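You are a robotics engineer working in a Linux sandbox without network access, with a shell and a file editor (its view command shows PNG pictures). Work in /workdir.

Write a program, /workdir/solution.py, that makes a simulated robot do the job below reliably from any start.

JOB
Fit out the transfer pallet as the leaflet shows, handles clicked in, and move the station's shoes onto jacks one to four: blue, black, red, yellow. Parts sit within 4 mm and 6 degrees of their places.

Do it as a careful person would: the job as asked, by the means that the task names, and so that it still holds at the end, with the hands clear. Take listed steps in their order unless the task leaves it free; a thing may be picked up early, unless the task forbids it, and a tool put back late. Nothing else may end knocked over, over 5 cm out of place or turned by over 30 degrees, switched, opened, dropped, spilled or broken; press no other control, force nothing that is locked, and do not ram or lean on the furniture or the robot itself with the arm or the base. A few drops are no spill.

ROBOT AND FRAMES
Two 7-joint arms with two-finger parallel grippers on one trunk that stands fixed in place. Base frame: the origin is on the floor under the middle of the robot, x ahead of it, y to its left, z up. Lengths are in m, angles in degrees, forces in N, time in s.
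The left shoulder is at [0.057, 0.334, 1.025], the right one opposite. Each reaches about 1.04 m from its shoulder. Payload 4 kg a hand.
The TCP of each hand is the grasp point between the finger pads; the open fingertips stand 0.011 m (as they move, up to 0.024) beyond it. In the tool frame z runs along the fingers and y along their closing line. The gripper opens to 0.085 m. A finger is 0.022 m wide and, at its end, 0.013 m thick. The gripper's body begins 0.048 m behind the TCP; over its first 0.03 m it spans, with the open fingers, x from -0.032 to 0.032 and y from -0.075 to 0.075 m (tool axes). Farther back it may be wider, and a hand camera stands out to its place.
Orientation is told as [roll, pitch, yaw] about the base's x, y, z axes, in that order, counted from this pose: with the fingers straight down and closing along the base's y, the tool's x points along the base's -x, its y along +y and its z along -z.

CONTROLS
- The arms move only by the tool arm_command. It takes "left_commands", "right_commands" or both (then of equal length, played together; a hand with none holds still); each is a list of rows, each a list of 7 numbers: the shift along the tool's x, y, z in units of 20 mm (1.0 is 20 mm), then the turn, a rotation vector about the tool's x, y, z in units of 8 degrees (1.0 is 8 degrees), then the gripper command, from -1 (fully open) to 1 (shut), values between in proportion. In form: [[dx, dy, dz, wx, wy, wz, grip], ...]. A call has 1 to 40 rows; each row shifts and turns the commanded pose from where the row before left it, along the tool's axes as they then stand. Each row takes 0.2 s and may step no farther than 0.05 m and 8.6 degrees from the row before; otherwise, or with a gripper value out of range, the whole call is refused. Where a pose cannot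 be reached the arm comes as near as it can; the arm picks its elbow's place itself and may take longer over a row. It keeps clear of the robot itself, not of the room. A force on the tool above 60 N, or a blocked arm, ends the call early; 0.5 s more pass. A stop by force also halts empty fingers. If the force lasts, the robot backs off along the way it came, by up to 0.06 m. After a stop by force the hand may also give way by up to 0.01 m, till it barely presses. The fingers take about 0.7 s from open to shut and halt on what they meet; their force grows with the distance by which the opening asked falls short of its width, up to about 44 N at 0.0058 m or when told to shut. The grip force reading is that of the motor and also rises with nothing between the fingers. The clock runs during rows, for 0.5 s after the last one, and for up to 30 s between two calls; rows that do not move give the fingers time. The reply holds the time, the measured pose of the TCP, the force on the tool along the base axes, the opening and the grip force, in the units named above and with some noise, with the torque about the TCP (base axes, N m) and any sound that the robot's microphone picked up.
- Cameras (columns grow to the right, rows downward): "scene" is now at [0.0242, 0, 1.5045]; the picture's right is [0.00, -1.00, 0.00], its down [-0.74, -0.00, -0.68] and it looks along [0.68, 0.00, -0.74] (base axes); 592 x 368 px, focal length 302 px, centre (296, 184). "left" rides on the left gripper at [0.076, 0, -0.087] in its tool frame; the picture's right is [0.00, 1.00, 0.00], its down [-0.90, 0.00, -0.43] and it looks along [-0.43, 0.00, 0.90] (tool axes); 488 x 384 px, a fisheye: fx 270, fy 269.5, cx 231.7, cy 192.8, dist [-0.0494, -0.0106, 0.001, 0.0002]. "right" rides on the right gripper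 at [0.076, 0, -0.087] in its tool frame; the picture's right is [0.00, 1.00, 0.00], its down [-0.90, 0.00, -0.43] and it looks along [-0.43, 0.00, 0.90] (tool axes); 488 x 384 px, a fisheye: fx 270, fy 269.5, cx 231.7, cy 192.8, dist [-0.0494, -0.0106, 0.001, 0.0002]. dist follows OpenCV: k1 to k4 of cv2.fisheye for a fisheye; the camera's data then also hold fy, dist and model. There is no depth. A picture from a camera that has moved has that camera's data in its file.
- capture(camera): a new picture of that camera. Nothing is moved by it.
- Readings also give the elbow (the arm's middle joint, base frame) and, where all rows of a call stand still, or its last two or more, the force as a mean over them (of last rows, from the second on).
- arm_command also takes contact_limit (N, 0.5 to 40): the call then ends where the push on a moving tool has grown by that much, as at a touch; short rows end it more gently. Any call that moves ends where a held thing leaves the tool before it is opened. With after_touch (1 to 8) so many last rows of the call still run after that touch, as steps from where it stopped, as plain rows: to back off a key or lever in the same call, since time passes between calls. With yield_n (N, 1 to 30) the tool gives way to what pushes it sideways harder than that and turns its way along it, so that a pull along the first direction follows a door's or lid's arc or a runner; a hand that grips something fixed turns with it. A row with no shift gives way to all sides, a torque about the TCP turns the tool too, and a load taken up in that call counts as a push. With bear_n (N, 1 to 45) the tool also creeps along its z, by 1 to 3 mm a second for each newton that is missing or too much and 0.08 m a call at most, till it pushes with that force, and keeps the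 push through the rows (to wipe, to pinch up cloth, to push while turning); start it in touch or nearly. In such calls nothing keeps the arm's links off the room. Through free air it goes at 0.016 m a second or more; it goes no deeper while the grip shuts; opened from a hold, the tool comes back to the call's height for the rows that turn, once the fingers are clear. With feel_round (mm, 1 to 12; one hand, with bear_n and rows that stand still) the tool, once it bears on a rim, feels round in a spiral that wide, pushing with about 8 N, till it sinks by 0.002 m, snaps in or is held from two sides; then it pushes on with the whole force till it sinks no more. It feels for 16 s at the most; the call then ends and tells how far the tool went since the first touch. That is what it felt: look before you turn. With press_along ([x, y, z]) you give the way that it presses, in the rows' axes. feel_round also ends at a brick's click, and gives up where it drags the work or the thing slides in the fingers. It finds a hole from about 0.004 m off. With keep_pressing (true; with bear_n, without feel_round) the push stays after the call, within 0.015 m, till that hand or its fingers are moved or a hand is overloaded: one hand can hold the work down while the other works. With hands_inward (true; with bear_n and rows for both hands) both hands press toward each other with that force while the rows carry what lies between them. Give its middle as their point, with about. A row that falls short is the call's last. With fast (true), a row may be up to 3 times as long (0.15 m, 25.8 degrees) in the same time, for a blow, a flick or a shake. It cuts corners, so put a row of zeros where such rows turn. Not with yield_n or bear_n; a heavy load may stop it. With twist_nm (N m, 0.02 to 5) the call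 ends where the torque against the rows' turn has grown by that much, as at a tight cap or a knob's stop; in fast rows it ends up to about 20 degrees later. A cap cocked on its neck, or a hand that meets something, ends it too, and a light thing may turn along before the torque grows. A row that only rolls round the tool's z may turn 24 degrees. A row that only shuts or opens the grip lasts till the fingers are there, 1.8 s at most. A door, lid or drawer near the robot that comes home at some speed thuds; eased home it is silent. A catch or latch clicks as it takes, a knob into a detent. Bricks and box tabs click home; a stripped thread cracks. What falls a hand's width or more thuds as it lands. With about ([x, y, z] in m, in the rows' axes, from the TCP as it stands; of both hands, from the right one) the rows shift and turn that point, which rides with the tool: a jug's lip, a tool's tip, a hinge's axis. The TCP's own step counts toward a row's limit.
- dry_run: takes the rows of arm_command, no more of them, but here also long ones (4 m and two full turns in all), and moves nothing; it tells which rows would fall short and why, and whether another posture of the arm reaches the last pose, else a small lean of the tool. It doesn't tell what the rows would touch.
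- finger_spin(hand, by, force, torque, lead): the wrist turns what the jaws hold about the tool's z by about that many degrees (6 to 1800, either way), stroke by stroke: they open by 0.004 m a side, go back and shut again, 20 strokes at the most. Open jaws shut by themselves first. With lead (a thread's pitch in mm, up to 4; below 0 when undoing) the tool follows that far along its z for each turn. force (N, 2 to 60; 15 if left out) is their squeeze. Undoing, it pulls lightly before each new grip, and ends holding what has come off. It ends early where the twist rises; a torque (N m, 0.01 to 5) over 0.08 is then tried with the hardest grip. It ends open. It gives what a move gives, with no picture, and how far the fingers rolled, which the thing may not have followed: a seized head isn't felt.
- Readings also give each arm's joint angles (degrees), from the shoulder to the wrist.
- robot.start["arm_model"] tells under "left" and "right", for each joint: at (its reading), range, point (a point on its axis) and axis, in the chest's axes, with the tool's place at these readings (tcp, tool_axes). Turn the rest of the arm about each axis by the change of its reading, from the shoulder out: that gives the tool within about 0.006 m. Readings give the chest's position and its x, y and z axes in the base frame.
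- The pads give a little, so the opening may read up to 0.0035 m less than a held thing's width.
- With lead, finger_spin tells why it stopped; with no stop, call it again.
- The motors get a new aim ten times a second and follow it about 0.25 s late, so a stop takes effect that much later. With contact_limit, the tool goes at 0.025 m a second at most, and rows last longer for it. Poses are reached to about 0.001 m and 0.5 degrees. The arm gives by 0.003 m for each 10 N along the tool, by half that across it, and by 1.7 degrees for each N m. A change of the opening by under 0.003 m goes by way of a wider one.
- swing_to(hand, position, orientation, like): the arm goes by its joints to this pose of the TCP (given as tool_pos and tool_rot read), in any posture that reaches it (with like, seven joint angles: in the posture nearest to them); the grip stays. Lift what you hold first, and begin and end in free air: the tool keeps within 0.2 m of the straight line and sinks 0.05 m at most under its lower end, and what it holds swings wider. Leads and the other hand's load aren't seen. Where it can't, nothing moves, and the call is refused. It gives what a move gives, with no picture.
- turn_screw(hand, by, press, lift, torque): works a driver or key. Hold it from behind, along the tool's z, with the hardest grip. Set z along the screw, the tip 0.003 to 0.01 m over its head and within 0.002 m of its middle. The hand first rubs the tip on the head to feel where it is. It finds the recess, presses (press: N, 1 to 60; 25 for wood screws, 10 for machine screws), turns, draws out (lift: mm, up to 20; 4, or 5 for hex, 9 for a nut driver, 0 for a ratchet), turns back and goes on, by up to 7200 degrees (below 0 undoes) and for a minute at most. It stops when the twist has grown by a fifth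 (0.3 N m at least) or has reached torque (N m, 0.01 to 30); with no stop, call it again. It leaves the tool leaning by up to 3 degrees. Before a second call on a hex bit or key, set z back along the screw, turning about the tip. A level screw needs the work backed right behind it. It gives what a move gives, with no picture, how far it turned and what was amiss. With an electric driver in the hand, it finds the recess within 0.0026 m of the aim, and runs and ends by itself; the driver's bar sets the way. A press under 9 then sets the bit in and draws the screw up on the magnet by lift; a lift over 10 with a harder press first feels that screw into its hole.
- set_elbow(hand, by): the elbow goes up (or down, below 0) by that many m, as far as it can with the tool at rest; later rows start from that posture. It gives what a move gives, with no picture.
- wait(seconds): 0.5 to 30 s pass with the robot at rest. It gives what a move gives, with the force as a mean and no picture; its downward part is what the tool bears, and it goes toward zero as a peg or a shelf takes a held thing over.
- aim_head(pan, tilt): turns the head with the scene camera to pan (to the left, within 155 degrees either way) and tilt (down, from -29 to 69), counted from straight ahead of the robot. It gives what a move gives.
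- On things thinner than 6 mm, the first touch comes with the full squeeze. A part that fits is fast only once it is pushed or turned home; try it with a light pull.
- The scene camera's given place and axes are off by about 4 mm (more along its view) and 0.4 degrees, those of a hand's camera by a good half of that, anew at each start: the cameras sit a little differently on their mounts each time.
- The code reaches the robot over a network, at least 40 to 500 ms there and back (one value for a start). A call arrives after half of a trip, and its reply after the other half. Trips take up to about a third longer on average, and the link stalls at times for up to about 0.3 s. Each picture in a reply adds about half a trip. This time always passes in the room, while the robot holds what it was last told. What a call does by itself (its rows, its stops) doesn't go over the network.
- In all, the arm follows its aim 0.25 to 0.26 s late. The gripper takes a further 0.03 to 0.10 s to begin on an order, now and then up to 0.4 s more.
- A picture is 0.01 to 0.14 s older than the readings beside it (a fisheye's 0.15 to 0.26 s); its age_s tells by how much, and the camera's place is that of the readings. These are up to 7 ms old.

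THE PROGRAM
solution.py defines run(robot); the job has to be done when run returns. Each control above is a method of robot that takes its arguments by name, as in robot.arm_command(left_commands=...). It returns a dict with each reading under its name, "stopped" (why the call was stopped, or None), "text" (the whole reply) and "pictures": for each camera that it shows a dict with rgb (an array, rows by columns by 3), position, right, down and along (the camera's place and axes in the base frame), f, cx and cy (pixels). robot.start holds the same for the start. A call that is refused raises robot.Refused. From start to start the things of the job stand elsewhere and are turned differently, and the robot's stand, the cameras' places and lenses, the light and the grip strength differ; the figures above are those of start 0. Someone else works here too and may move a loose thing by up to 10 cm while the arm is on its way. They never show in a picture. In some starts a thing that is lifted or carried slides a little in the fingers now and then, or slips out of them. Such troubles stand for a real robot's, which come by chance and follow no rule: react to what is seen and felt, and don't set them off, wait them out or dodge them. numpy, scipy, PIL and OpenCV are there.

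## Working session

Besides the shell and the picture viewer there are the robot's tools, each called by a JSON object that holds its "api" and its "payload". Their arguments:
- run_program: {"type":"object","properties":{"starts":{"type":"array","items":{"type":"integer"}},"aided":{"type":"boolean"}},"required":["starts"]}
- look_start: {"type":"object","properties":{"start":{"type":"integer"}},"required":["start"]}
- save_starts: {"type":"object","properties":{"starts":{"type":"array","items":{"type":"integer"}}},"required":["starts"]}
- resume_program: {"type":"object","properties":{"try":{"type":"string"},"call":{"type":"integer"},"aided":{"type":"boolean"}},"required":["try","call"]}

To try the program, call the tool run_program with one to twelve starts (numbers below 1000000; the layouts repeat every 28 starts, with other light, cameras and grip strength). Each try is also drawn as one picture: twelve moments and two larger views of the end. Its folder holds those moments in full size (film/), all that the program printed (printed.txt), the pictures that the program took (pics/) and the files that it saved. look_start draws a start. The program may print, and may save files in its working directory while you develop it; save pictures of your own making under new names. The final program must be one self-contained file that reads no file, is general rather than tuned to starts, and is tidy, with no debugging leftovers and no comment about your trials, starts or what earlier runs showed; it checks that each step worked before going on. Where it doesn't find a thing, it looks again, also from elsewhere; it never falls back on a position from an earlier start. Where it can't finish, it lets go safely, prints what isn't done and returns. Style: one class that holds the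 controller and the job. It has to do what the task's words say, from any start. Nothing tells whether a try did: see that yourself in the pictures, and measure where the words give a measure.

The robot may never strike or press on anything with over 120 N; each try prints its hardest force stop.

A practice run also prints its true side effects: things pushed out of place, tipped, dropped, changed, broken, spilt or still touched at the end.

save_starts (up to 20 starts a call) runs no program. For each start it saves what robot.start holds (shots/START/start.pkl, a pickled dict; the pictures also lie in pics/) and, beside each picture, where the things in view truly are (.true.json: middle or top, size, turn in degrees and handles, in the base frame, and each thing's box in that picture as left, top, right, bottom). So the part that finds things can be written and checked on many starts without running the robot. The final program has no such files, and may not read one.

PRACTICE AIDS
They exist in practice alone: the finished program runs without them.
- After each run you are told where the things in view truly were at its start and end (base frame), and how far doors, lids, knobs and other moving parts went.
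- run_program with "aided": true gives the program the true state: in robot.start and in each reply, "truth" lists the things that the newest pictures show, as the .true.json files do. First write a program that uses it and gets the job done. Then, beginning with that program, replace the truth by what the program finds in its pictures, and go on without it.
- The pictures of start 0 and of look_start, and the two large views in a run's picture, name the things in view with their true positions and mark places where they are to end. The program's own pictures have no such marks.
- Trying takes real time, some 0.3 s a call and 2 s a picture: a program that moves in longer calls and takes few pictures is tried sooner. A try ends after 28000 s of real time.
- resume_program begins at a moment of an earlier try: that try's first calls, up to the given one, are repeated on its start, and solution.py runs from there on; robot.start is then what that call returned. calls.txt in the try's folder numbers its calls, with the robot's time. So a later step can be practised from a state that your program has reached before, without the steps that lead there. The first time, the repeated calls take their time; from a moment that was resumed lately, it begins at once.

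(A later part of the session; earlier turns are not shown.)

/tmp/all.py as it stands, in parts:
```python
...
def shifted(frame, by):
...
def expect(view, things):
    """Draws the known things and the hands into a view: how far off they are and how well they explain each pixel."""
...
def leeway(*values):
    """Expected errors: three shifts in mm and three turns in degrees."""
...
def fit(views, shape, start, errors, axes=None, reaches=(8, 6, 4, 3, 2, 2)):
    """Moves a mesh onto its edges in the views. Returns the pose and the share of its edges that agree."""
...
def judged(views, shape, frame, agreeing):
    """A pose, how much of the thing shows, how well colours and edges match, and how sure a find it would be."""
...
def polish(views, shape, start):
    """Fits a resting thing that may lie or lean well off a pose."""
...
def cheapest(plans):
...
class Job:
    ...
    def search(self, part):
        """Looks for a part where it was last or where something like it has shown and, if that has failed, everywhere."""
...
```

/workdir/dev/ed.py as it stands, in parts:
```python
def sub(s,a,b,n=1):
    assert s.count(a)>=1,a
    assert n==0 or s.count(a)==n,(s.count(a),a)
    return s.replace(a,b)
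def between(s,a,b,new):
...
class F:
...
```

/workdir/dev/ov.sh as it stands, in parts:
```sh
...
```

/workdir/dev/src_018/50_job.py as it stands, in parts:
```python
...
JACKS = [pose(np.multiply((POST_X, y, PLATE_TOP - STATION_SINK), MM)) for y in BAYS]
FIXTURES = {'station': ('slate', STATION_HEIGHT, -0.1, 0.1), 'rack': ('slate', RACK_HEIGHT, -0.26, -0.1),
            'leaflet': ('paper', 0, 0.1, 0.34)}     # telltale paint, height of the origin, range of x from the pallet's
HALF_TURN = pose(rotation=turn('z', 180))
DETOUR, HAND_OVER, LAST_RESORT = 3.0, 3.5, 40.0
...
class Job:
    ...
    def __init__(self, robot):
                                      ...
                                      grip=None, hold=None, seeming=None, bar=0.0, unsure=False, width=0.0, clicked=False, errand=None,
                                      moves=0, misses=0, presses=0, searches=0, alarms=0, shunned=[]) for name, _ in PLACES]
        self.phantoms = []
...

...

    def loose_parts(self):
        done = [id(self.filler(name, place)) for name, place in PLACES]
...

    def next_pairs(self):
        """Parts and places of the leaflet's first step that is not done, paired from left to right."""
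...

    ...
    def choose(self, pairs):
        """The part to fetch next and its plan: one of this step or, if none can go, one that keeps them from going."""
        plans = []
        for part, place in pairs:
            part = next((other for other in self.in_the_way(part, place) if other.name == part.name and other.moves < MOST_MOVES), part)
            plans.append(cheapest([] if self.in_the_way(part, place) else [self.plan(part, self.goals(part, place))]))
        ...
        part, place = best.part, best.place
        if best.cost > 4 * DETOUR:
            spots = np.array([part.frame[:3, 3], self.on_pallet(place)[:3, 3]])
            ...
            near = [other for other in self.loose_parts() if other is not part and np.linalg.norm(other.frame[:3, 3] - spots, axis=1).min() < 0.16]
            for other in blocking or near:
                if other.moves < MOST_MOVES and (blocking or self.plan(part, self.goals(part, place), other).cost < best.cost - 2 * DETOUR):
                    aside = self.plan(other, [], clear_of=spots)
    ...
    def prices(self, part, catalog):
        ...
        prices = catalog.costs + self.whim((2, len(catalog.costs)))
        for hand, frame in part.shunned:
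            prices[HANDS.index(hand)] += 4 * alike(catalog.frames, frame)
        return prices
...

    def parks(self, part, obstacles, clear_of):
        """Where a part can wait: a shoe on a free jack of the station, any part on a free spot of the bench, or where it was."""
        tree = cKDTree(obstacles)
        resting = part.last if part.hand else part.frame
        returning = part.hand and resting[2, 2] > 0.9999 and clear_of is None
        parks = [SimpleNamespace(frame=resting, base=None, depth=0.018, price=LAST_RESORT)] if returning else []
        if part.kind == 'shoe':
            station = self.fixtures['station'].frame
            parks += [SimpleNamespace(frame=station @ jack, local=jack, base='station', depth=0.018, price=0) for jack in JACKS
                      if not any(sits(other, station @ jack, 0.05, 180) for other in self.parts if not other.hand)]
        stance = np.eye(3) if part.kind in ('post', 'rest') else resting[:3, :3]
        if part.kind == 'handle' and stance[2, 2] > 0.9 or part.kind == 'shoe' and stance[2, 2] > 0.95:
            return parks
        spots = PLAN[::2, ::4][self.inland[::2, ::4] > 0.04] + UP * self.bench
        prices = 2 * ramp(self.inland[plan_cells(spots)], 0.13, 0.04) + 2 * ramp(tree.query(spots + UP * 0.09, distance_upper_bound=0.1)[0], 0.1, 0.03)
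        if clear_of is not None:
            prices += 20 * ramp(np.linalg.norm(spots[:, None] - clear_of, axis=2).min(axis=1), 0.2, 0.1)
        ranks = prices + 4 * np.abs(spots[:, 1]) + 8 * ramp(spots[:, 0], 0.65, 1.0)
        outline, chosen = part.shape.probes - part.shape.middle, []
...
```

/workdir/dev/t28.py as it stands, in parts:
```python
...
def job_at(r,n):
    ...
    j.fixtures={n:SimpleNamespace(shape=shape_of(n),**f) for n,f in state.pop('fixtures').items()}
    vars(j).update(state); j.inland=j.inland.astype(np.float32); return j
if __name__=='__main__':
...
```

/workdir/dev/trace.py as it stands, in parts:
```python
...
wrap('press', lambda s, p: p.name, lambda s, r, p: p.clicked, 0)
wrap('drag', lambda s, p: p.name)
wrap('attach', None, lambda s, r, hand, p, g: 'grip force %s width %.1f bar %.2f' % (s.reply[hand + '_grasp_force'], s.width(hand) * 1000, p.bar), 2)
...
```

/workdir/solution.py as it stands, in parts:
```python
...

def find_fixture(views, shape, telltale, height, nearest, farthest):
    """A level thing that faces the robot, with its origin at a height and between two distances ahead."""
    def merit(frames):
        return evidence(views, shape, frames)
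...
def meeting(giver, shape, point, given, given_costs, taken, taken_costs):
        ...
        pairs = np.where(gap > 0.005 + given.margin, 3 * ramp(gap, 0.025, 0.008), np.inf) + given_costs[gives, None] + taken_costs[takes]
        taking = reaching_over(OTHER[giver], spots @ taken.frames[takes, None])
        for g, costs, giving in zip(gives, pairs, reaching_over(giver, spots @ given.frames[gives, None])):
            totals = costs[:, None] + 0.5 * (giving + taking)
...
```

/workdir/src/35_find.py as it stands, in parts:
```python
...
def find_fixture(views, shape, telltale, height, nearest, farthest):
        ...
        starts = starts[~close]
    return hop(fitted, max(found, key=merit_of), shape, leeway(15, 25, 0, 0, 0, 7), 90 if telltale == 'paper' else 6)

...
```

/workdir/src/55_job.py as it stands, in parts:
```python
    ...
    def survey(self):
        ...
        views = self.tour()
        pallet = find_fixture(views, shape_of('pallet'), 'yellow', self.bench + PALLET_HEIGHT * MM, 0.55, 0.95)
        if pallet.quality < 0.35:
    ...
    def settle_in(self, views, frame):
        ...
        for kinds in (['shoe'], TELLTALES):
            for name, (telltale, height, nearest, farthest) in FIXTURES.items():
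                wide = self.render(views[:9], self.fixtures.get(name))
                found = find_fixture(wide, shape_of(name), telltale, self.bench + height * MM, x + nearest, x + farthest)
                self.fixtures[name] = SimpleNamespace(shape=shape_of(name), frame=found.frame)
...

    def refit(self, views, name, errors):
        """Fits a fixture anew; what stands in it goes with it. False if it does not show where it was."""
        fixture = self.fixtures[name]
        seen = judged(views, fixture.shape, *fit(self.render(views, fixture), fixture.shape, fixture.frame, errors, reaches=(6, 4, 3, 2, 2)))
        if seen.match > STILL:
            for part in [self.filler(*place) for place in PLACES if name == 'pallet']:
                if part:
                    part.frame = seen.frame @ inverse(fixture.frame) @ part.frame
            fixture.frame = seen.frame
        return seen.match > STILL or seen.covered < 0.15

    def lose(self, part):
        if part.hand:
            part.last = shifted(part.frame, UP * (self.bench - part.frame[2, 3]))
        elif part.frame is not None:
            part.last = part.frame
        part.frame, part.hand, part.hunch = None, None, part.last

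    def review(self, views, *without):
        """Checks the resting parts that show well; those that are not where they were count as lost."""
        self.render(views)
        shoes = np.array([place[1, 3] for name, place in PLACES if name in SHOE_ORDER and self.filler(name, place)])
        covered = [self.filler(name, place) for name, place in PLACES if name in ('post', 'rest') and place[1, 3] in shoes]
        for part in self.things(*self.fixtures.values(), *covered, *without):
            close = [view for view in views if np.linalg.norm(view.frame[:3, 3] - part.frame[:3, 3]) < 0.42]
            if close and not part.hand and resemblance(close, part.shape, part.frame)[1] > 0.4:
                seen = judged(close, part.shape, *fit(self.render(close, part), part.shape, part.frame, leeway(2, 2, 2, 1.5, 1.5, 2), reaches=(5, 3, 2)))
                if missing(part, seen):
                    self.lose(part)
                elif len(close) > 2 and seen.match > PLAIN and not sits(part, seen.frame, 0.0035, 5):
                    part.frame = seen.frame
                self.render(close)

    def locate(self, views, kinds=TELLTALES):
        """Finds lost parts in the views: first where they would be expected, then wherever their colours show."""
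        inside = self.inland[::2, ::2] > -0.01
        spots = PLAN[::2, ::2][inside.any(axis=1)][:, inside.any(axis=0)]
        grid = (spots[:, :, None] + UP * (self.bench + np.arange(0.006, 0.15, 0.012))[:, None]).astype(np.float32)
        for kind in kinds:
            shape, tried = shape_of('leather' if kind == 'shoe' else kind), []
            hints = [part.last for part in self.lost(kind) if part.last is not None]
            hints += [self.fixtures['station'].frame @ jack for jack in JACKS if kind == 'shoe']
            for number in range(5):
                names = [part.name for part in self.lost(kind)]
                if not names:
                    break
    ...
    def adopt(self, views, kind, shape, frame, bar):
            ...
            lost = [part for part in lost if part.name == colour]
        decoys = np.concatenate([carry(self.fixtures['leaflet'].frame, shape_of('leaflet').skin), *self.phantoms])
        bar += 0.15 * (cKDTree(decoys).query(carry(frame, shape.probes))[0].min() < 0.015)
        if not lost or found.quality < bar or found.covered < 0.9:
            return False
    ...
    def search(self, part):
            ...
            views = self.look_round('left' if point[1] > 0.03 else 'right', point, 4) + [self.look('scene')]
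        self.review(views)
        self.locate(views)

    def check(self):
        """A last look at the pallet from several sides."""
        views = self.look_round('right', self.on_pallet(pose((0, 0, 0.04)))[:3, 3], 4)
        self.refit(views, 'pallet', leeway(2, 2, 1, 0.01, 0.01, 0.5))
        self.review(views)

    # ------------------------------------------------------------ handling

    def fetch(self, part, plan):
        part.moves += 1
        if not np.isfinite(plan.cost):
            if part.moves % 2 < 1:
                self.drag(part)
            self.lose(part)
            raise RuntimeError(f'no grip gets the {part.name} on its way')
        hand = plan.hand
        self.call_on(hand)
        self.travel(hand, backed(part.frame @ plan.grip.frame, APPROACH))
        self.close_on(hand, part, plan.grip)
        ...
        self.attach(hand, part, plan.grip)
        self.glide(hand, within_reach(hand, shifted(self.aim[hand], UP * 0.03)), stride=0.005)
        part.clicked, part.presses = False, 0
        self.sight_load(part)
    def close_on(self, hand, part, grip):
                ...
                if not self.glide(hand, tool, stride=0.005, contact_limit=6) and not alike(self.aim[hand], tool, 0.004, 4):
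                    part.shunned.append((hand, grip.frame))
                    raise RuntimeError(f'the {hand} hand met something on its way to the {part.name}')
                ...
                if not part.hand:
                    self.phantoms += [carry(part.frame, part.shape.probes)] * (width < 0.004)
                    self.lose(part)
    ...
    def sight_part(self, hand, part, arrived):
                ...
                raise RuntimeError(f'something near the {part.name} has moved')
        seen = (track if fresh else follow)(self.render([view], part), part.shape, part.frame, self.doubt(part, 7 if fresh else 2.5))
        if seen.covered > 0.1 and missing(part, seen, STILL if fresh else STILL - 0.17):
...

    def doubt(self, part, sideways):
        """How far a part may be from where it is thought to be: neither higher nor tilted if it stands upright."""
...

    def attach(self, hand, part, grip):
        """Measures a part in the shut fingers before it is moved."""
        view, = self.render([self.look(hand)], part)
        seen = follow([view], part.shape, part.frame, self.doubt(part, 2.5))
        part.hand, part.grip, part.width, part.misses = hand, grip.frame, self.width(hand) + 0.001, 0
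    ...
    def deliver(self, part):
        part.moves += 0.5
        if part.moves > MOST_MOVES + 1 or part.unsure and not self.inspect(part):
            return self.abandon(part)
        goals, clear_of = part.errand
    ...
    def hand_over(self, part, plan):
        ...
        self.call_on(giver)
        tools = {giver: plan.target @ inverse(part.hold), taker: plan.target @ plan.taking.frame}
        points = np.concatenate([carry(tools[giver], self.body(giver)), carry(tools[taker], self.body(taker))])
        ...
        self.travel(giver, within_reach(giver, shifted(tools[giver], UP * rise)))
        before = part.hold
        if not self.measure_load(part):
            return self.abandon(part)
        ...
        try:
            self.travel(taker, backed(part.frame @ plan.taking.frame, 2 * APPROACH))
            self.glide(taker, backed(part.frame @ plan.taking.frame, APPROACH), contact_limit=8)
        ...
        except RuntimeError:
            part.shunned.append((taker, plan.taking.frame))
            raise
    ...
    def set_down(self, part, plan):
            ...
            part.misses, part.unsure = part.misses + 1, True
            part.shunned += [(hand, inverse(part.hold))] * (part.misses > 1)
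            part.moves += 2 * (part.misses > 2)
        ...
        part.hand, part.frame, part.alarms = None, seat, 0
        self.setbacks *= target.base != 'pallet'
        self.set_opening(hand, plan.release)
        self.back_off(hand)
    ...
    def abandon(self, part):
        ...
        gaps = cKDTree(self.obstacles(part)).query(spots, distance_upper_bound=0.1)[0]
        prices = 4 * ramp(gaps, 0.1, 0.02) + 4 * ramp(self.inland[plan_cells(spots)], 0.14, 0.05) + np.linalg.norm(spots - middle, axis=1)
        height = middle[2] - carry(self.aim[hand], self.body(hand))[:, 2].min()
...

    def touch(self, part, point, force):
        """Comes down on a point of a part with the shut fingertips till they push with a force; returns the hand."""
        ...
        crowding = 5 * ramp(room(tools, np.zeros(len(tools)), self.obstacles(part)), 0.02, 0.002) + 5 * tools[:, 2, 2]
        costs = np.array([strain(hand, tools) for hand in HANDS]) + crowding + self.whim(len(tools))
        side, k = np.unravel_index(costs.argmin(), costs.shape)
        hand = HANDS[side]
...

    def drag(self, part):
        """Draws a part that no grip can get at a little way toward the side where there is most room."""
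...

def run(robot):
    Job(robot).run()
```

```bash
cd /workdir/runs && grep -H "SETBACK" 01[3-8]*/log.txt | grep -E "moved|not where|shifted" | sed 's/\/log.txt: *SETBACK//' | sort | uniq -c | head -40; ls 018_start112; grep -il "someone\|moved by" */*.txt | head
```

```text
      1 013_start2 something near the post has moved
      8 013_start2 something near the red has moved
     10 013_start2 the yellow is not where it was
      1 016_start12 something near the post has moved
      1 016_start12 the post is not where it was
      1 016_start19 something near the post has moved
      2 016_start2 the red has shifted
      6 016_start2 the red is not where it was
      1 016_start27 something near the handle has moved
      1 016_start9 the blue has shifted
      6 016_start9 the blue is not where it was
      2 016_start9 the handle has shifted
      1 018_start118 something near the blue has moved
      1 018_start125 something near the yellow has moved
      1 018_start134 something near the post has moved
calls.txt
film
film.png
log.txt
looks.pkl
pics
printed.txt
solution.py
state0054.z
state0070.z
state0082.z
state0096.z
state0107.z
state0123.z
state0133.z
state0149.z
state0159.z
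state0174.z
state0184.z
state0200.z
state0209.z
state0225.z
state0234.z
state0249.z
state0258.z
state0273.z
state0282.z
state0296.z
state0305.z
state0320.z
state0329.z
state0345.z
state0356.z
state0372.z
state0383.z
state0399.z
state0427.z
state0441.z
state0457.z
state0469.z
state0485.z
state0497.z
state0510.z
tracks.pkl
```

```bash
cd /workdir/dev && for r in 016_start12 016_start19 016_start27 018_start134; do echo == $r; grep -B4 -A6 -m1 -E "SETBACK.*(moved|not where)" ../runs/$r/log.txt | grep -v refit | cut -c1-150 | grep -E "lose|search|SETBACK|fetch"; done
```

```text
== 016_start12
#171 t362 fetch post [593 160 744][0 0 0] cost 0.8 right at [3 0 37] z [0.3 0 -1] y [0 -1 0] w 35 o 52 tilt 15 az 0 str 0.2
    #175 t371 lose rest [560 -43 740][179 0 0]
  SETBACK something near the post has moved
#176 t374 search rest
#191 search -> rest|  (26s)
#191 t396 search rest
#220 search -> rest|  (47s)
#220 t447 search rest
#235 search -> rest|  (31s)
== 016_start19
#810 search -> | [917 498 752][-39 -17 33] (31s)
#810 t1717 fetch post [917 498 752][-39 -17 33] cost 13.2 left at [0 0 29] z [0 0 -1] y [0 -1 0] w 35 o 60 tilt 36 az 26 str 0.0
    #814 t1743 lose post [985 504 749][-25 -12 29]
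    #814 t1743 lose post [808 579 749][-10 -5 64]
  SETBACK something near the post has moved
#815 t1746 search post
    #832 t1782 lose post [917 498 752][-39 -17 33]
#832 search -> post post post|  (48s)
#832 t1782 search post
== 016_start27
#174 t331 fetch handle [759 52 750][0 0 0] cost 7.1 right at [-6 0 44] z [0.9 0 -0.5] y [0 -1 0] w 14 o 40 tilt 60 az -0 str 1.6
    #179 t348 lose post [817 -13 750][180 0 0]
  SETBACK something near the handle has moved
#180 t351 search post
#195 search -> | [804 -12 760][-1 54 -1] (25s)
#195 t373 fetch handle [759 52 750][0 0 0] cost 7.1 right at [-6 0 44] z [0.9 0 -0.5] y [0 -1 0] w 14 o 40 tilt 60 az -0 str 1.6
== 018_start134
#158 t321 fetch post [638 323 739][-161 0 0] cost 4.7 left at [5 0 30] z [0.3 0 -1] y [0 1 0] w 35 o 60 tilt 15 az -161 str 0.0
    #163 t338 lose red [715 310 751][-164 5 78]
  SETBACK something near the post has moved
#164 t340 search red
#179 search -> | [802 300 751][-168 5 78] (28s)
#179 t360 fetch post [548 112 739][21 0 0] cost 4.8 right at [0 0 37] z [0 0 -1] y [0 -1 0] w 35 o 60 tilt 0 az 155 str 0.0
```

```bash
cd /workdir/dev && cat > t43.py <<'E'
from t28 import *
import re
for name in sys.argv[1:]:
    r=Run(name); L=open(r.d+'/log.txt').read().split('\n'); rows={'pallet':[],'station':[]}
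    for k,l in enumerate(L):
        m=re.match(r' *refit (\w+)',l)
        if m and 'sight_load' in L[k-1]:
            n=int(re.search(r'#(\d+)',L[k-1])[1]); v=r.view(n); fx=next(t for t in v.things if t.name==m[1]); expect(v,[t for t in v.things if t is not fx])
            out=[]
            for by in ((0,0,0),(0.02,0.03,0),(0,0.088,0),(-0.04,0,0)):
                s=judged([v],fx.shape,*fit([v],fx.shape,shifted(fx.frame,by),leeway(1.5,1.5,.5,.01,.01,.2),reaches=(6,4,3,2,2))); out+=[s.agreeing]
            rows[m[1]].append([s.covered]+out)
    for k,v in rows.items():
        if v: print(name,k,len(v),'min',np.min(v,0),'med',np.median(v,0),'max',np.max(v,0))
E
(python3 t43.py 018_start112 018_start133 018_start117 & python3 t43.py 018_start128 018_start118 018_start134; wait)
```

```text
018_start128 pallet 17 min [0.03 0.54 0.03 0.23 0.03] med [0.26 0.76 0.07 0.48 0.13] max [1.42 0.89 0.21 0.65 0.22]
018_start128 station 3 min [0.22 0.6  0.07 0.42 0.16] med [0.22 0.6  0.08 0.42 0.18] max [0.25 0.61 0.09 0.42 0.18]
018_start118 pallet 11 min [0.17 0.49 0.02 0.34 0.04] med [0.34 0.8  0.04 0.59 0.1 ] max [0.94 0.86 0.11 0.7  0.22]
018_start118 station 7 min [0.09 0.55 0.06 0.45 0.13] med [0.2  0.55 0.1  0.51 0.17] max [0.26 0.61 0.14 0.55 0.21]
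018_start134 pallet 15 min [0.03 0.48 0.03 0.3  0.04] med [0.23 0.78 0.06 0.54 0.12] max [1.42 0.9  0.23 0.71 0.2 ]
018_start112 pallet 14 min [0.02 0.59 0.02 0.33 0.07] med [0.25 0.78 0.07 0.49 0.13] max [0.98 0.89 0.14 0.72 0.22]
018_start112 station 1 min [0.32 0.61 0.13 0.61 0.16] med [0.32 0.61 0.13 0.61 0.16] max [0.32 0.61 0.13 0.61 0.16]
018_start133 pallet 22 min [0.12 0.37 0.01 0.24 0.05] med [0.26 0.74 0.08 0.38 0.15] max [1.34 0.86 0.2  0.68 0.28]
018_start133 station 5 min [0.14 0.58 0.09 0.41 0.17] med [0.16 0.59 0.1  0.44 0.18] max [0.24 0.64 0.11 0.45 0.24]
018_start117 pallet 9 min [0.16 0.55 0.02 0.4  0.07] med [0.36 0.73 0.1  0.52 0.12] max [1.4  0.89 0.23 0.67 0.23]
```

```bash
cd /workdir/dev && cat > e3.py <<'E'
from ed import *
f=F('55')
f.between("    def refit(self, views", "    def lose(self", '''    def refit(self, views, name, errors):
        """Fits a fixture anew, and looks for it if it does not show where it was; what stands in the pallet goes with it."""
        fixture = self.fixtures[name]
        seen = judged(views, fixture.shape, *fit(self.render(views, fixture), fixture.shape, fixture.frame, errors, reaches=(6, 4, 3, 2, 2)))
        if seen.agreeing < 0.3 and seen.covered > 0.1:
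            x, _, height = fixture.frame[:3, 3]
            seen = find_fixture(self.render([*views, self.look('scene')], fixture), name, height, x - 0.12, x + 0.12)
        if seen.agreeing > 0.35:
            before = fixture.frame
            for part in [self.filler(*place) for place in PLACES if name == 'pallet']:
                if part:
                    part.frame = seen.frame @ inverse(before) @ part.frame
            fixture.frame = seen.frame
            if not alike(before, seen.frame, 0.015, 5):
                raise RuntimeError(f'the {name} has moved')

''')
f.sub("find_fixture(views, shape_of('pallet'), 'yellow', self.bench","find_fixture(views, 'pallet', self.bench")
f.sub("for name, (telltale, height, nearest, farthest) in FIXTURES.items():","for name, (height, nearest, farthest) in FIXTURES.items():")
f.sub("find_fixture(wide, shape_of(name), telltale, self.bench","find_fixture(wide, name, self.bench")
f.between("    def review(self, views", "    def locate(self", '''    def review(self, views, *without):
        """Checks the resting parts that show well, shoes first. One that has moved a little is placed anew; one that is gone
        counts as lost, unless a lost shoe may be hiding it."""
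        self.render(views)
        for part in self.things(*self.fixtures.values(), *without)[::-1]:
            close = [view for view in views if np.linalg.norm(view.frame[:3, 3] - part.frame[:3, 3]) < 0.42]
            shoes = self.shoes_over(part)
            if not close or part.hand or resemblance(close, part.shape, part.frame)[1] < 0.4 or any(map(self.is_placed, shoes)):
                continue
            stays = judged(close, part.shape, *fit(self.render(close, part), part.shape, part.frame, leeway(*[0.15] * 6), reaches=(3, 2)))
            if stays.match < PLAIN:
                seen = polish(close, part.shape, part.frame) if len(close) > 2 else judged(
                    close, part.shape, *fit(close, part.shape, part.frame, leeway(2, 2, 2, 1.5, 1.5, 2), reaches=(5, 3, 2)))
                bar = STILL - 0.15 * bool(shoes)
                if len(close) > 2 and seen.match > max(stays.match + 0.1, 0.55) and not sits(part, seen.frame, 0.003, 4):
                    part.frame = self.grounded(seen.frame)
                elif missing(part, stays, bar) and (len(close) > 2 or missing(part, seen, bar)):
                    if part.kind == 'shoe' or not any(shoe.searches < 2 for shoe in self.lost('shoe')):
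                        self.lose(part)
            self.render(close)

    def shoes_over(self, part):
        point = carry(part.frame, part.shape.middle)
        shoes = [other for other in self.parts if other.kind == 'shoe' != part.kind and other.frame is not None and not other.hand]
        return [shoe for shoe in shoes if np.linalg.norm((carry(shoe.frame, shoe.shape.probes) - point)[:, :2], axis=1).min() < 0.015]

''')
f.between("        decoys = np.concatenate(", "        if not lost or found.quality", '''        on_leaflet = cKDTree(carry(self.fixtures['leaflet'].frame, shape_of('leaflet').skin)).query(carry(frame, shape.probes))[0] < 0.015
        bar += 0.15 * (on_leaflet.mean() > 0.25 or any(kind == own != 'shoe' and apart(frame, old)[0] < 0.03 for own, old in self.phantoms))
''')
f.sub("self.phantoms += [carry(part.frame, part.shape.probes)] * (width < 0.004)","self.phantoms += [(part.kind, part.frame)] * (width < 0.004)")
f.sub('''        self.review(views)
        self.locate(views)

    def check''','''        self.refit(views, 'pallet', leeway(2, 2, 1, 0.01, 0.01, 0.5))
        for _ in range(2):
            self.review(views)
            if any(other.frame is None for other in self.parts):
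                self.locate(views)

    def check''')
# fetch / drag
f.between("    def fetch(self, part, plan):", "        hand = plan.hand\n        self.call_on(hand)\n        self.travel(hand, backed(part.frame @ plan.grip.frame", '''    def fetch(self, part, plan):
        part.moves += 1
        if plan.cost > 2 * LAST_RESORT and (part.drags < 3 or part.drags < part.moves / 2 or not np.isfinite(plan.cost)):
            if (way := self.way_out(part)) is not None:
                return self.drag(part, way)
        if not np.isfinite(plan.cost):
            self.lose(part)
            raise RuntimeError(f'no grip gets the {part.name} on its way')
''')
f.sub('''        self.glide(hand, within_reach(hand, shifted(self.aim[hand], UP * 0.03)), stride=0.005)
''','''        out = part.frame[:3, 2] if part.frame[2, 2] > 0.93 else UP
        self.glide(hand, within_reach(hand, shifted(self.aim[hand], out * 0.03)), stride=0.005)
''')
f.sub("part.shunned.append((hand, grip.frame))","part.shunned.append((hand, grip.frame, 4))",2)
f.sub("part.shunned.append((taker, plan.taking.frame))","part.shunned.append((taker, plan.taking.frame, 4))")
f.sub("part.shunned += [(hand, inverse(part.hold))] * (part.misses > 1)","part.shunned += [(hand, inverse(part.hold), 4)] * (part.misses > 1)")
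f.sub("part.shape, part.frame, self.doubt(part, 7 if fresh else 2.5))","part.shape, part.frame, *self.doubt(part, fresh))")
f.sub("part.frame, self.doubt(part, 2.5))","part.frame, *self.doubt(part, False))")
f.between("    def doubt(self", "    def attach(self", '''    def doubt(self, part, fresh):
        """How far a part may be from where it is thought to be: neither higher nor tilted if it stands upright, and a shoe
        that has just been seen on a pin can only turn about that. Returns errors and their axes."""
        sideways, upright = 7 if fresh else 2.5, part.frame[2, 2] > 0.9999 and not part.hand
        if upright and part.kind == 'shoe' and not fresh:
            return leeway(0.1, 0.1, 0.01, 0.01, 0.01, sideways), part.frame
        return leeway(sideways, sideways, *[0.01 if upright else 2] * 3, sideways), None

''')
f.sub('''        part.moves += 0.5
        if part.moves''','''        part.moves += 0.5
        part.shunned += [(part.hand, part.grip, 1.5)] * bool(part.unsure)
        if part.moves''')
f.between("        tools = {giver: plan.target", "        before = part.hold\n", '''        given, taken = plan.target @ inverse(part.hold), plan.target @ plan.taking.frame
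        points = np.r_[carry(given, self.body(giver)), carry(taken, self.body(taker))]
        shifts = np.array(list(product((-0.06, -0.03, 0, 0.03), (-0.06, -0.03, 0, 0.03, 0.06), [0.0])))
        shifts[:, 2] = (self.relief(giver)[plan_cells(points + shifts[:, None])] - points[:, 2]).max(axis=1).clip(0)
        effort = sum(strain(hand, shifted(tool, shifts)).clip(0, 20) for hand, tool in ((giver, given), (taker, taken), (taker, backed(taken, APPROACH))))
        self.travel(giver, within_reach(giver, shifted(given, shifts[(effort + 15 * np.linalg.norm(shifts, axis=1)).argmin()])))
''')
f.sub("self.travel(taker, backed(part.frame @ plan.taking.frame, 2 * APPROACH))","self.travel(taker, within_reach(taker, backed(part.frame @ plan.taking.frame, 2 * APPROACH)))")
f.sub('''        self.setbacks *= target.base != 'pallet'
''','''        if target.base == 'pallet':
            self.setbacks = 0
            for other in self.parts:
                other.moves = min(other.moves, MOST_MOVES - 4)
''')
f.sub("4 * ramp(self.inland[plan_cells(spots)], 0.14, 0.05) + np","8 * ramp(self.inland[plan_cells(spots)], 0.16, 0.05) + np")
f.between("    def touch(self, part", "        costs = np.array([strain(hand, tools) for hand in HANDS]) + crowding", '''    def touch(self, part, point, force, way=(0, 0, 0)):
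        """Comes down on a point of a part with the shut fingertips, set so that they can go on along a way, till they push
        with a force; returns the hand."""
        rotations = pointing(*np.meshgrid((5, 15, 25, 35, 45), range(-90, 91, 30), range(-150, 151, 30))).reshape(-1, 3, 3)
        tools = backed(pose(point, rotations), fingertip(0))
        obstacles = self.obstacles(part)
        obstacles = obstacles[np.linalg.norm(obstacles - point, axis=1) < 0.4]
        costs = 5 * tools[:, 2, 2] + self.whim(len(tools))
        for along in (shifted(tools, np.multiply(way, share)) for share in np.linspace(0, 1, 1 + int(np.linalg.norm(way) / 0.025))):
            costs = costs + [strain(hand, along) for hand in HANDS] + 10 * ramp(room(along, np.zeros(len(tools)), obstacles), 0.015, 0) ** 2
''')
f.sub("        costs = np.array([strain(hand, tools) for hand in HANDS]) + crowding + self.whim(len(tools))\n","")
f.between("    def drag(self, part):", "\n\ndef run(robot)", '''    def drag(self, part, way):
        """Draws a part along a level way with the fingertips on its top, then looks where it has got to."""
        part.drags += 1
        points = carry(part.frame, part.shape.skin)
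        top = points[(points[:, 2] - 0.5 * np.linalg.norm(points - points.mean(axis=0), axis=1)).argmax()]
        around = points[(np.linalg.norm(points - top, axis=1) < 0.015) & (points[:, 2] > top[2] - 0.003)]
        hand = self.touch(part, around.mean(axis=0), 3, way)
        self.bear_down(hand, sweep(self.aim[hand], shifted(self.aim[hand], way), stride=0.005), 8, contact_limit=15)
        self.back_off(hand)
        part.frame = shifted(part.frame, way)
        self.lose(part)
''')
f=F('35')
f.sub("def find_fixture(views, shape, telltale, height, nearest, farthest):\n    \"\"\"A level thing that faces the robot, with its origin at a height and between two distances ahead.\"\"\"\n",
 "def find_fixture(views, name, height, nearest, farthest):\n    \"\"\"A level thing that faces the robot, with its origin at a height and between two distances ahead.\"\"\"\n    shape, telltale = shape_of(name), {'pallet': 'yellow', 'leaflet': 'paper'}.get(name, 'slate')\n\n")
f.sub("90 if telltale == 'paper' else 6","90 if name == 'leaflet' else 6")
f=F('45')
f.sub('''        taking = reaching_over(OTHER[giver], spots @ taken.frames[takes, None])
''','''        tools = spots @ taken.frames[takes, None]
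        taking = (reaching_over(OTHER[giver], tools) + reaching_over(OTHER[giver], shifted(backed(tools, APPROACH), UP * 0.02))) / 2
''')
f=F('50')
f.between("FIXTURES = {","HALF_TURN","""FIXTURES = {'station': (STATION_HEIGHT, -0.1, 0.1), 'rack': (RACK_HEIGHT, -0.26, -0.1),
            'leaflet': (0, 0.1, 0.34)}      # height of the origin (mm), range of x from the pallet's (m)
STANCES = {'post': [np.eye(3)], 'rest': [np.eye(3)], 'handle': [turn('x', 88), turn('x', -88)],
           'shoe': [turn('YX', 5, 78), turn('YX', 5, -78), turn('x', 180)]}     # how parts can be left on the bench
""")
f.sub("moves=0, misses=0, presses=0,","moves=0, misses=0, presses=0, drags=0,")
f.sub('''        for hand, frame in part.shunned:
            prices[HANDS.index(hand)] += 4 * alike(catalog.frames, frame)''','''        for hand, frame, price in part.shunned:
            prices[HANDS.index(hand)] += price * alike(catalog.frames, frame)''')
f.between("    def loose_parts(self):","    def next_pairs",'''    def is_placed(self, part):
        return any(self.filler(name, place) is part for name, place in PLACES if name == part.name)

    def loose_parts(self):
        return [part for part in self.parts if part.frame is not None and not self.is_placed(part)]

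    def strayed(self, part):
        """Whether a part lies or stands on the pallet."""
        return (np.abs(carry(inverse(self.on_pallet(pose())) @ part.frame, part.shape.middle)[:2]) < (0.1, 0.22)).all()

''')
f.sub('''        plans = []
        for part, place in pairs:
''','''        plans = []
        for part, place in [pair for pair in pairs if self.strayed(pair[0])] or pairs:
''')
f.sub("if best.cost > 4 * DETOUR:","if best.cost > 3 * DETOUR:")
f.sub("self.plan(part, self.goals(part, place), other).cost < best.cost - 2 * DETOUR):","self.plan(part, self.goals(part, place), other).cost < best.cost - worth):")
f.sub('''            for other in blocking or near:
''','''            for other in blocking or sorted(near, key=lambda other: other.frame[2, 2]):
                worth = DETOUR * (3 if other.frame[2, 2] > 0.9999 else 1.5)
''')
f.between("    def parks(self, part","        spots = PLAN[::2, ::4]",'''    def parks(self, part, obstacles, clear_of):
        """Where a part can wait: a shoe on a free jack of the station, any part on a free spot of the bench, or where it was."""
        def nuisance(points):
            return 0 if clear_of is None else 20 * ramp(np.linalg.norm((points[..., None, :] - clear_of)[..., :2], axis=-1).min(axis=-1), 0.2, 0.08)

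        tree = cKDTree(obstacles)
        resting = part.last if part.hand else part.frame
        returning = part.hand and resting[2, 2] > 0.9999 and clear_of is None
        parks = [SimpleNamespace(frame=resting, base=None, depth=0.018, price=LAST_RESORT)] if returning else []
        for jack in JACKS if part.kind == 'shoe' else ():
            frame = self.fixtures['station'].frame @ jack
            if not any(sits(other, frame, 0.05, 180) for other in self.parts if not other.hand) and (clear_of is None or apart(frame, resting)[0] > 0.02):
                parks.append(SimpleNamespace(frame=frame, local=jack, base='station', depth=0.018, price=0.4 * nuisance(carry(frame, part.shape.middle))))
        if part.kind in ('shoe', 'handle') and resting[2, 2] > 0.9 and (clear_of is None or parks):
            return parks
        stance = max(STANCES[part.kind], key=lambda rotation: rotation[2] @ resting[2, :3])
''')
f.between("        if clear_of is not None:\n            prices += 20","        ranks = prices","        prices += nuisance(spots)\n")
f.s+='''
    def way_out(self, part):
        """The first stretch of the best free slide that takes a part to where it can be gripped or has more room, if there is one."""
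        points, obstacles = carry(part.frame, part.shape.probes), self.obstacles(part)
        ways = turn('z', range(0, 360, 15))[:, None, :, 0] * np.arange(0, 0.305, 0.01)[:, None]
        walls = cKDTree(obstacles[obstacles[:, 2] > points[:, 2].min() + 0.004])
        gaps = walls.query(points + ways[:, :, None], distance_upper_bound=0.03)[0].clip(0, 0.03)
        rubbing, inland = (gaps < 0.004).sum(axis=2), self.inland[plan_cells(points.mean(axis=0) + ways)]
        free = np.minimum.accumulate((rubbing < rubbing[0, 0] + 8) & (inland >= min(inland[0, 0], 0.05)), axis=1)
        ways, gaps = (values[:, 3::3][free[:, 3::3]] for values in (ways, gaps.mean(axis=2)))
        costs, best = 25 * np.linalg.norm(ways, axis=1) - 200 * gaps + self.whim(len(ways)), (np.inf, None)
        for k in np.argsort(costs)[:40]:
            if costs[k] < best[0]:
                gripping = (rate(grips_of(part.kind), shifted(part.frame, ways[k]), obstacles, self.bench)[0] + grips_of(part.kind).costs).min()
                best = min(best, (costs[k] + min(gripping, 15), ways[k] * min(1, 0.12 / np.linalg.norm(ways[k]))), key=lambda option: option[0])
        return best[1]
'''
open(f.p,'w').write(f.s)
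E
python3 e3.py && cd .. && python3 dev/build.py && python3 -m pyflakes solution.py 2>/dev/null; tail -c 300 src/50_job.py; head -c 200 src/55_job.py
```

```text
   gripping = (rate(grips_of(part.kind), shifted(part.frame, ways[k]), obstacles, self.bench)[0] + grips_of(part.kind).costs).min()
                best = min(best, (costs[k] + min(gripping, 15), ways[k] * min(1, 0.12 / np.linalg.norm(ways[k]))), key=lambda option: option[0])
        return best[1]
    # ------------------------------------------------------------ moving

    def measured(self, hand):
        return pose(self.reply[hand + '_tool_pos'], turn('xyz', *self.reply[hand + '_tool_rot']
```

```bash
cd /workdir/dev && cat > e4.py <<'E'
from ed import *
f=F('55')
f.between("        if plan.cost > 2 * LAST_RESORT and (part.drags","        if not np.isfinite(plan.cost):\n            self.lose(part)",'''        if plan.cost > 2 * LAST_RESORT:
            slide = self.way_out(part)
            if np.isfinite(slide.cost) and (not np.isfinite(plan.cost) or slide.frees and part.drags < 2 + part.moves / 3):
                return self.drag(part, slide.way)
''')
f=F('50')
f.between('''        """The first stretch of the best free slide''',"        points, obstacles =",'''        """The first stretch of the best free slide that takes a part to where it can be gripped, or at least has more room."""
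''')
f.between("        costs, best = 25 * np.linalg.norm(ways",None,'''        catalog, lengths = grips_of(part.kind), np.linalg.norm(ways, axis=1)
        costs, best = 25 * lengths - 200 * gaps + self.whim(len(ways)), cheapest([])
        for k in np.argsort(costs)[:60]:
            if costs[k] < best.cost:
                gripping = (rate(catalog, shifted(part.frame, ways[k]), obstacles, self.bench)[0] + catalog.costs).min()
                best = cheapest([best, SimpleNamespace(cost=costs[k] + min(gripping, 15), frees=gripping < 15, way=ways[k] * min(1, 0.12 / lengths[k]))])
        return best
''')
F('trace.py').sub("wrap('drag', lambda s, p: p.name)","wrap('drag', lambda s, p, way: p.name + vec(way * 1000, 0))")
F('t28.py').sub("    vars(j).update(state);","    for p in j.parts: p.shunned=[(*s,4)[:3] for s in p.shunned]\n    state['phantoms']=[x for x in state.get('phantoms',[]) if isinstance(x,tuple)]\n    vars(j).update(state);")
E
python3 e4.py; (python3 worlds.py 0 2 4 5 8 9 > /tmp/w1.txt 2>&1 & python3 worlds.py 12 13 19 20 22 27 > /tmp/w2.txt 2>&1; wait); cat /tmp/w1.txt /tmp/w2.txt
```

```text
0  hr1. hr5. pl2. pr1. pr0. pl6B pr1. rr1. rr0. rr0. rr0. Bll2(-31). Bkr2(-31s). Rl14H(-23). Yl5(-31)S Yr2(-31s). 38s
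2  hr0. hr13H. pr1. pr1. pr2. pl5B pr1. rr1. rr0. rr0. rr0. Blr1(-31). Bkr1(-31). Rl24(-91s)B Rl12H(-19s). Yr2(-31s). 40s
4  hr1. hr5. pl3. pr2. pr3. pl6B pl3. rr1. rr0. rr1. rr0. Bll2(-31). Bkr6(-28s). Rl11H(-23). Yr2(-31s). 25s
5  hr0. hl5. pr2. pr1. pr1. pl6B pr1. rr0. rr0. rr0. rr0. Blr1(-31). Bkl5(-35)S Bkr1(-35). Rl16H(-19s). Yr1(-31s). 27s
8  hr1. hr6. pr0. pr1. pl4. pl8B pr1. rr1. rr1. rr0. rr1. Blr1(-31s). Bkr2(-31). Rl12H(-23). Yr3(-24s). 40s
9  hr1. rr5B hr5. pl2. pl2. pr1. pr1. rr0. rr1. rr0. rr0. Bll2(-31). Bkr2(-31s). Rl24(-95s)B Rl11H(-19s). Yl5(-31)S Yr2(-31s). 42s
12  hr1. hl6. pr2. pr1. pr2. pl4. rr1. rr0. rr1. rr0. Blr1(-31s). Bkl5(-35)S Bkr1(-31s). Rr3(-24s). Yl5(-31)S Yr1(-31s). 45s
13  hr1. hr6. pr1. pr0. pr1. pr4. rr1. rr0. rr0. rr0. Blr1(-31s). Bkr3(-28). Rl90H(-95)S Rr1(-31s). Yl5(-31)S Yr1(-31s). 36s
19  hr0. hl5. pr0. pr1. pr1. pr4. rr0. rr0. rr0. rr0. Blr9(-95). Bkr2(-35). Rl10H(-31). Yr1(-31). 13s
20  hr1. hr8. pl2. pr1. pr1. pl5B pr1. rr1. rr1. rr0. rr0. Bll1(-31). Bkl3(-28). Rr3(-28). Yl7(-31)S Yr3(-24s). 23s
22  hr0. hl5. pr1. pr2. pl5B pr1. pl5B pr1. rr1. rr0. rr0. rr0. Blr1(-31). Bkr4(-38s). Rl15H(-19s). Yr1(-31s). 29s
27  hr0. hr7. pl2. pr2. pr1. pl6B pr2. rr1. rr1. rr1. rr0. Bll1(-31). Bkl3(-28). Rl14H(-18). Yl7(-31)S Yr3(-24s). 31s
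```

```bash
cd /workdir/dev && (python3 worlds.py 19 13 v > /tmp/w1.txt 2>&1 & python3 worlds.py 2 9 v > /tmp/w2.txt 2>&1; wait); grep -E -A3 "^(blue|red)" /tmp/w1.txt /tmp/w2.txt -h | grep -vE "^(yellow|black|--)" | cut -c1-190; cat > t44.py <<'E'
from worlds import *
for s in map(int,sys.argv[1:]):
    j=truth_world(s); print(s,[(p.name,(p.frame[:3,3]*1000).round().tolist(),ypr(p.frame).round().tolist()) for p in j.parts if p.kind=='shoe'], j.fixtures['station'].frame[:3,3])
E
python3 t44.py 19 13 2 9
```

```text
blue [0.82 0.18 0.79] right cost 9.3 at [-90.   2.  71.] z [ 0.6  0.  -0.8] w 66 o 76 tilt 40 az -0 str 0.5 4.2s
      put on pallet [ 0.82 -0.16  0.8 ] cost 1.3 tilt 40 az 0 str 1.1 rel 85 0.0s
      put on pallet [ 0.82 -0.25  0.8 ] cost 0.2 tilt 30 az 4 str 0.1 rel 68 0.0s
red [0.69 0.4  0.75] left cost 9.7 at [-32.  -0.  11.] z [-1.   0.  -0.2] w 27 o 52 tilt 73 az -48 str 1.5 2.1s
      hand-over cost 4.7 at [-26.  -1.  56.] z [ 0.3  0.  -0.9] w 43 o 69 | tilt 55 az -99 str 0.5 | tilt 46 az 97 str 0.3 2.1s
      put on pallet [ 0.82 -0.34  0.8 ] cost 0.1 tilt 20 az 4 str 0.0 rel 68 0.0s
blue [0.82 0.05 0.79] right cost 1.1 at [-25.  -0.  56.] z [ 0.5  0.1 -0.9] w 44 o 68 tilt 31 az 15 str 0.1 1.1s
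      put on pallet [ 0.82 -0.11  0.8 ] cost 0.1 tilt 31 az 15 str 0.0 rel 68 0.0s
      put on pallet [ 0.82 -0.2   0.8 ] cost 1.2 tilt 40 az 4 str 0.9 rel 68 0.0s
red [0.67 0.39 0.76] left cost 89.7 at [-93.  19.  70.] z [-0.4 -0.9 -0.3] w 36 o 60 tilt 29 az -67 str 0.3 10.3s
      hand-over cost 16.0 at [-90.   2.  71.] z [ 0.6  0.  -0.8] w 66 o 85 | tilt 48 az -103 str 0.7 | tilt 47 az 96 str 0.0 2.7s
      put on station [0.82 0.05 0.78] cost 4.6 tilt 40 az 0 str 0.2 rel 85 1.8s
red [0.82 0.05 0.78] right cost 1.2 at [-25.  -0.  56.] z [ 0.5  0.1 -0.9] w 44 o 68 tilt 31 az 15 str 0.1 0.4s
      put on pallet [ 0.82 -0.29  0.8 ] cost 0.2 tilt 31 az 15 str 0.1 rel 68 0.0s
      put on station [0.82 0.05 0.78] cost 4.3 tilt 30 az 4 str 0.1 rel 68 1.0s
blue [0.82 0.04 0.79] right cost 1.1 at [-25.  -1.  56.] z [ 0.5  0.  -0.9] w 43 o 68 tilt 30 az 3 str 0.2 1.8s
      put on pallet [ 0.82 -0.21  0.8 ] cost 0.2 tilt 30 az 4 str 0.1 rel 68 0.0s
      put on pallet [ 0.82 -0.3   0.8 ] cost 0.8 tilt 30 az 4 str 0.2 rel 68 0.0s
red [0.69 0.32 0.76] left cost 23.6 at [-98.  -1.  65.] z [-0.5 -0.9  0. ] w 42 o 68 tilt 36 az -51 str 0.2 2.0s
      put on None [0.6  0.38 0.75] cost 21.1 tilt 37 az -73 str 0.1 rel 68 1.9s
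red [0.6  0.38 0.75] left cost 11.8 at [-95.  -1.  67.] z [ 0.3 -0.9  0. ] w 38 o 64 tilt 19 az 53 str 0.6 2.5s
      hand-over cost 5.8 at [-15.   0.  56.] z [ 0.3  0.1 -0.9] w 43 o 69 | tilt 55 az -105 str 0.0 | tilt 37 az 90 str 0.0 3.0s
      put on pallet [ 0.82 -0.39  0.8 ] cost 0.1 tilt 21 az 22 str 0.0 rel 68 0.0s
blue [0.82 0.19 0.79] left cost 1.7 at [-25.  -1.  56.] z [ 0.5  0.  -0.9] w 43 o 68 tilt 30 az 3 str 0.0 0.6s
      put on pallet [ 0.82 -0.06  0.8 ] cost 0.9 tilt 30 az 4 str 0.8 rel 68 0.0s
      put on pallet [ 0.82 -0.15  0.8 ] cost 0.2 tilt 31 az 15 str 0.1 rel 68 0.0s
red [0.71 0.46 0.75] left cost 23.6 at [-99.  -7.  66.] z [-0.3 -0.9  0. ] w 40 o 64 tilt 28 az 26 str 0.0 3.1s
      put on None [0.62 0.44 0.75] cost 21.7 tilt 28 az 115 str 0.4 rel 64 2.4s
red [0.62 0.44 0.75] left cost 11.1 at [-91.  -7.  67.] z [ 0.5 -0.9  0. ] w 39 o 64 tilt 27 az -113 str 0.6 3.4s
      hand-over cost 6.3 at [-15.   0.  56.] z [ 0.3  0.1 -0.9] w 43 o 69 | tilt 50 az -94 str 0.0 | tilt 37 az 90 str 0.0 3.1s
      put on pallet [ 0.82 -0.24  0.8 ] cost 0.1 tilt 21 az 22 str 0.0 rel 68 0.0s
19 [('blue', [818.0, 179.0, 785.0], [-0.0, 0.0, 0.0]), ('black', [818.0, 91.0, 785.0], [-0.0, 0.0, 0.0]), ('red', [693.0, 397.0, 747.0], [132.0, -7.0, 0.0]), ('yellow', [818.0, 3.0, 785.0], [-0.0, 0.0, 0.0])] [0.76 0.14 0.75]
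13 [('blue', [818.0, 53.0, 785.0], [-0.0, 0.0, 0.0]), ('black', [818.0, 141.0, 785.0], [-0.0, 0.0, 0.0]), ('red', [666.0, 392.0, 757.0], [128.0, 5.0, 81.0]), ('yellow', [818.0, 229.0, 785.0], [-0.0, 0.0, 0.0])] [0.76 0.18 0.75]
2 [('blue', [818.0, 41.0, 785.0], [-0.0, 0.0, 0.0]), ('black', [818.0, -47.0, 785.0], [-0.0, 0.0, 0.0]), ('red', [686.0, 316.0, 757.0], [116.0, 5.0, 81.0]), ('yellow', [818.0, 129.0, 785.0], [-0.0, 0.0, 0.0])] [0.76 0.09 0.75]
9 [('blue', [818.0, 191.0, 785.0], [-0.0, 0.0, 0.0]), ('black', [818.0, 103.0, 785.0], [-0.0, 0.0, 0.0]), ('red', [708.0, 458.0, 751.0], [-179.0, 5.0, 78.0]), ('yellow', [818.0, 279.0, 785.0], [-0.0, 0.0, 0.0])] [0.76 0.23 0.75]
```

```bash
cd /workdir/dev && python3 t39.py | grep -E "\[-(6|7|8|9|10)[0-9] " | sort -t F -k2 | cut -c1-130; python3 t39.py | grep -oE "^[0-9/]+ .* F[0-9.]+" | awk '{print $1,$NF}' | sort -u -k1,1 | tr '\n' ' '
```

```text
016/19 blu l [-87 -1 64] y[-0.1 -1 0.2] w63 t0 t0 IT
018/125 yel r [-90 2 70] y[0 -1 0] w66 F19.8/64.0 t4 LEFT
019/118 bla r [-92 2 62] y[0 -1 0] w66 F22.1/63.1 t0 t2 t0 IT
019/118 bla r [-62 1 58] y[0 -1 0] w63 F22.7/62.2 t0 t2 t0 IT
017/2 F31.3 017/9 F37.8 018/112 F34.2 018/118 F21.3 018/123 F39.0 018/125 F19.1 018/128 F18.4 018/133 F21.2 018/134 F41.7 019/118 F22.7 019/125 F19.1 019/128 F19.9 
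```

```bash
cd /workdir/dev && grep -hE "X (grip|lifted|moved|waited|failed)" ../runs/019_start118/log.txt | sed 's/ F \[.*//; s/ *X //' | awk '{printf "%s%s", ($1=="grip"?"\n":" | "), substr($0,1,60)}' | sed 's/T\[[^]]*\]//g' | cut -c1-200; echo; for r in 018_start118 018_start128 018_start133 018_start125 018_start123 018_start134 018_start112; do echo $r; ./ov.sh $r | grep -E "fetch (blue|black|red|yellow)|has left" | sed 's/.*fetch //; s/\[[0-9 -]*\]\(\[[0-9 -]*\]\)\? c/c/; s/ o [0-9]*//; s/ az.*//; s/SETBACK the//' | head -12 | tr '\n' ';'; echo; done
```

```text
grip 40 -22 62 0 contact [-30 -2 68] y [0 -1 0] gap [0.] str | lifted  y180 t0 | moved  y180 t0 | waited  y180 t1
grip 40 -14 58 0 contact [-22 -1 65] y [0 -1 0] gap [0.] str | lifted  y176 t6 | moved  y176 t6 | waited  y176 t6
grip 40 -18 60 8 contact [-27 -2 67] y [0.09 -0.99 -0.11] ga | lifted  y179 t1 | moved  y179 t1 | waited  y179 t1
grip 30 -24 56 8 contact [-31 -2 66] y [0.07 -0.99 -0.12] ga | lifted  y-179 t0 | moved  y-179 t0 | waited  y-180 t0
grip 30 -28 54 0 contact [-40 -3 66] y [0 -1 0] gap [0.] str | lifted  y177 t1 | moved  y177 t1 | waited  y177 t1
grip 35 -20 56 0 contact [-28 -2 66] y [0 -1 0] gap [0.] str | lifted  y176 t2 | moved  y176 t2 | waited  y176 t2
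grip 30 -62 58 0 contact [-75 1 73] y [0 -1 0] gap [0.] stra | lifted  y178 t0 | moved  y178 t0 | waited  y178 t1
grip 30 -92 62 0 contact [-96 2 73] y [0 -1 0] gap [0.] stra | lifted  y180 t0 | moved  y-180 t1 | waited  y-180 t1

018_start118
blue c3.1 left at [-14 -2 57] w 46 tilt 31;blue c3.0 left at [-14 -2 57] w 46 tilt 31;blue c4.3 left at [-10 -3 50] w 48 tilt 31;blue c3.9 left at [-14 -2 57] w 46 tilt 31;blue c5.0 left at [-10 -3 50] w 48 tilt 31;blue c4.5 left at [-14 -2 57] w 46 tilt 31;blue c6.0 left at [-14 -2 57] w 46 tilt 31;blue c4.2 left at [-14 -2 57] w 46 tilt 31;blue c83.0 right at [-15 0 23] w 37 tilt 36;
018_start128
blue c3.1 left at [-14 -2 57] w 46 tilt 31;blue c3.1 left at [-14 -2 57] w 46 tilt 31;blue c3.1 left at [-83 2 57] w 66 tilt 37;black c1.3 right at [-14 -1 56] w 43 tilt 30;red c10.9 left at [-101 -15 70] w 41 tilt 27; red has left the right hand;blue c4.6 right at [-16 -1 55] w 43 tilt 18;red c6.7 left at [-91 -7 67] w 39 tilt 32;yellow c4.4 right at [-28 -1 61] w 44 tilt 31;
018_start133
blue c3.1 left at [-14 -2 57] w 46 tilt 31;blue c11.0 left at [-1 -1 49] w 44 tilt 15;black c1.4 right at [-17 -1 62] w 43 tilt 30; black has left the right hand;blue c6.0 left at [-17 -1 62] w 43 tilt 35; blue has left the left hand;
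018_start125
blue c3.1 left at [-14 -2 57] w 46 tilt 31;blue c3.0 left at [-14 -2 57] w 46 tilt 31;blue c3.1 left at [-14 -2 57] w 46 tilt 31;blue c3.1 left at [-14 -2 57] w 46 tilt 31;blue c3.1 left at [-14 -2 57] w 46 tilt 31;blue c3.0 left at [-83 2 57] w 66 tilt 37;black c1.3 right at [-14 -1 56] w 43 tilt 30;red c83.7 left at [-1 -8 63] w 42 tilt 19;red c83.7 left at [-5 -8 63] w 44 tilt 31;red c84.1 left at [-46 -17 70] w 26 tilt 31;yellow c5.2 right at [-90 2 70] w 66 tilt 30; yellow has left the right hand;
018_start123
 post has left the left hand; post has left the right hand;blue c4.4 left at [-18 -2 63] w 45 tilt 31;black c1.4 right at [-14 -1 56] w 43 tilt 30; black has left the right hand;yellow c3.7 left at [-14 -1 56] w 43 tilt 30;yellow c3.7 left at [-14 -1 56] w 43 tilt 30;yellow c3.6 left at [-14 -1 56] w 43 tilt 30;yellow c3.6 left at [-14 -1 56] w 43 tilt 30;yellow c3.6 left at [-14 -1 56] w 43 tilt 30;yellow c3.6 left at [-14 -1 56] w 43 tilt 30;yellow c3.6 left at [-14 -1 56] w 43 tilt 30;
018_start134
blue c4.1 right at [-20 -1 67] w 41 tilt 31;black c0.8 right at [-14 -1 56] w 43 tilt 30;red c20.4 left at [-98 -1 65] w 42 tilt 37; red has left the left hand;red c8.2 left at [-96 -16 66] w 39 tilt 13;yellow c1.0 right at [-14 -1 56] w 43 tilt 30;
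018_start112
blue c1.5 left at [-14 -1 56] w 43 tilt 30;black c2.7 right at [-14 0 56] w 43 tilt 31;red c10.4 left at [-95 5 66] w 39 tilt 11;yellow c6.0 left at [-14 -1 56] w 43 tilt 30;yellow c2.7 right at [-14 0 56] w 43 tilt 31;
```

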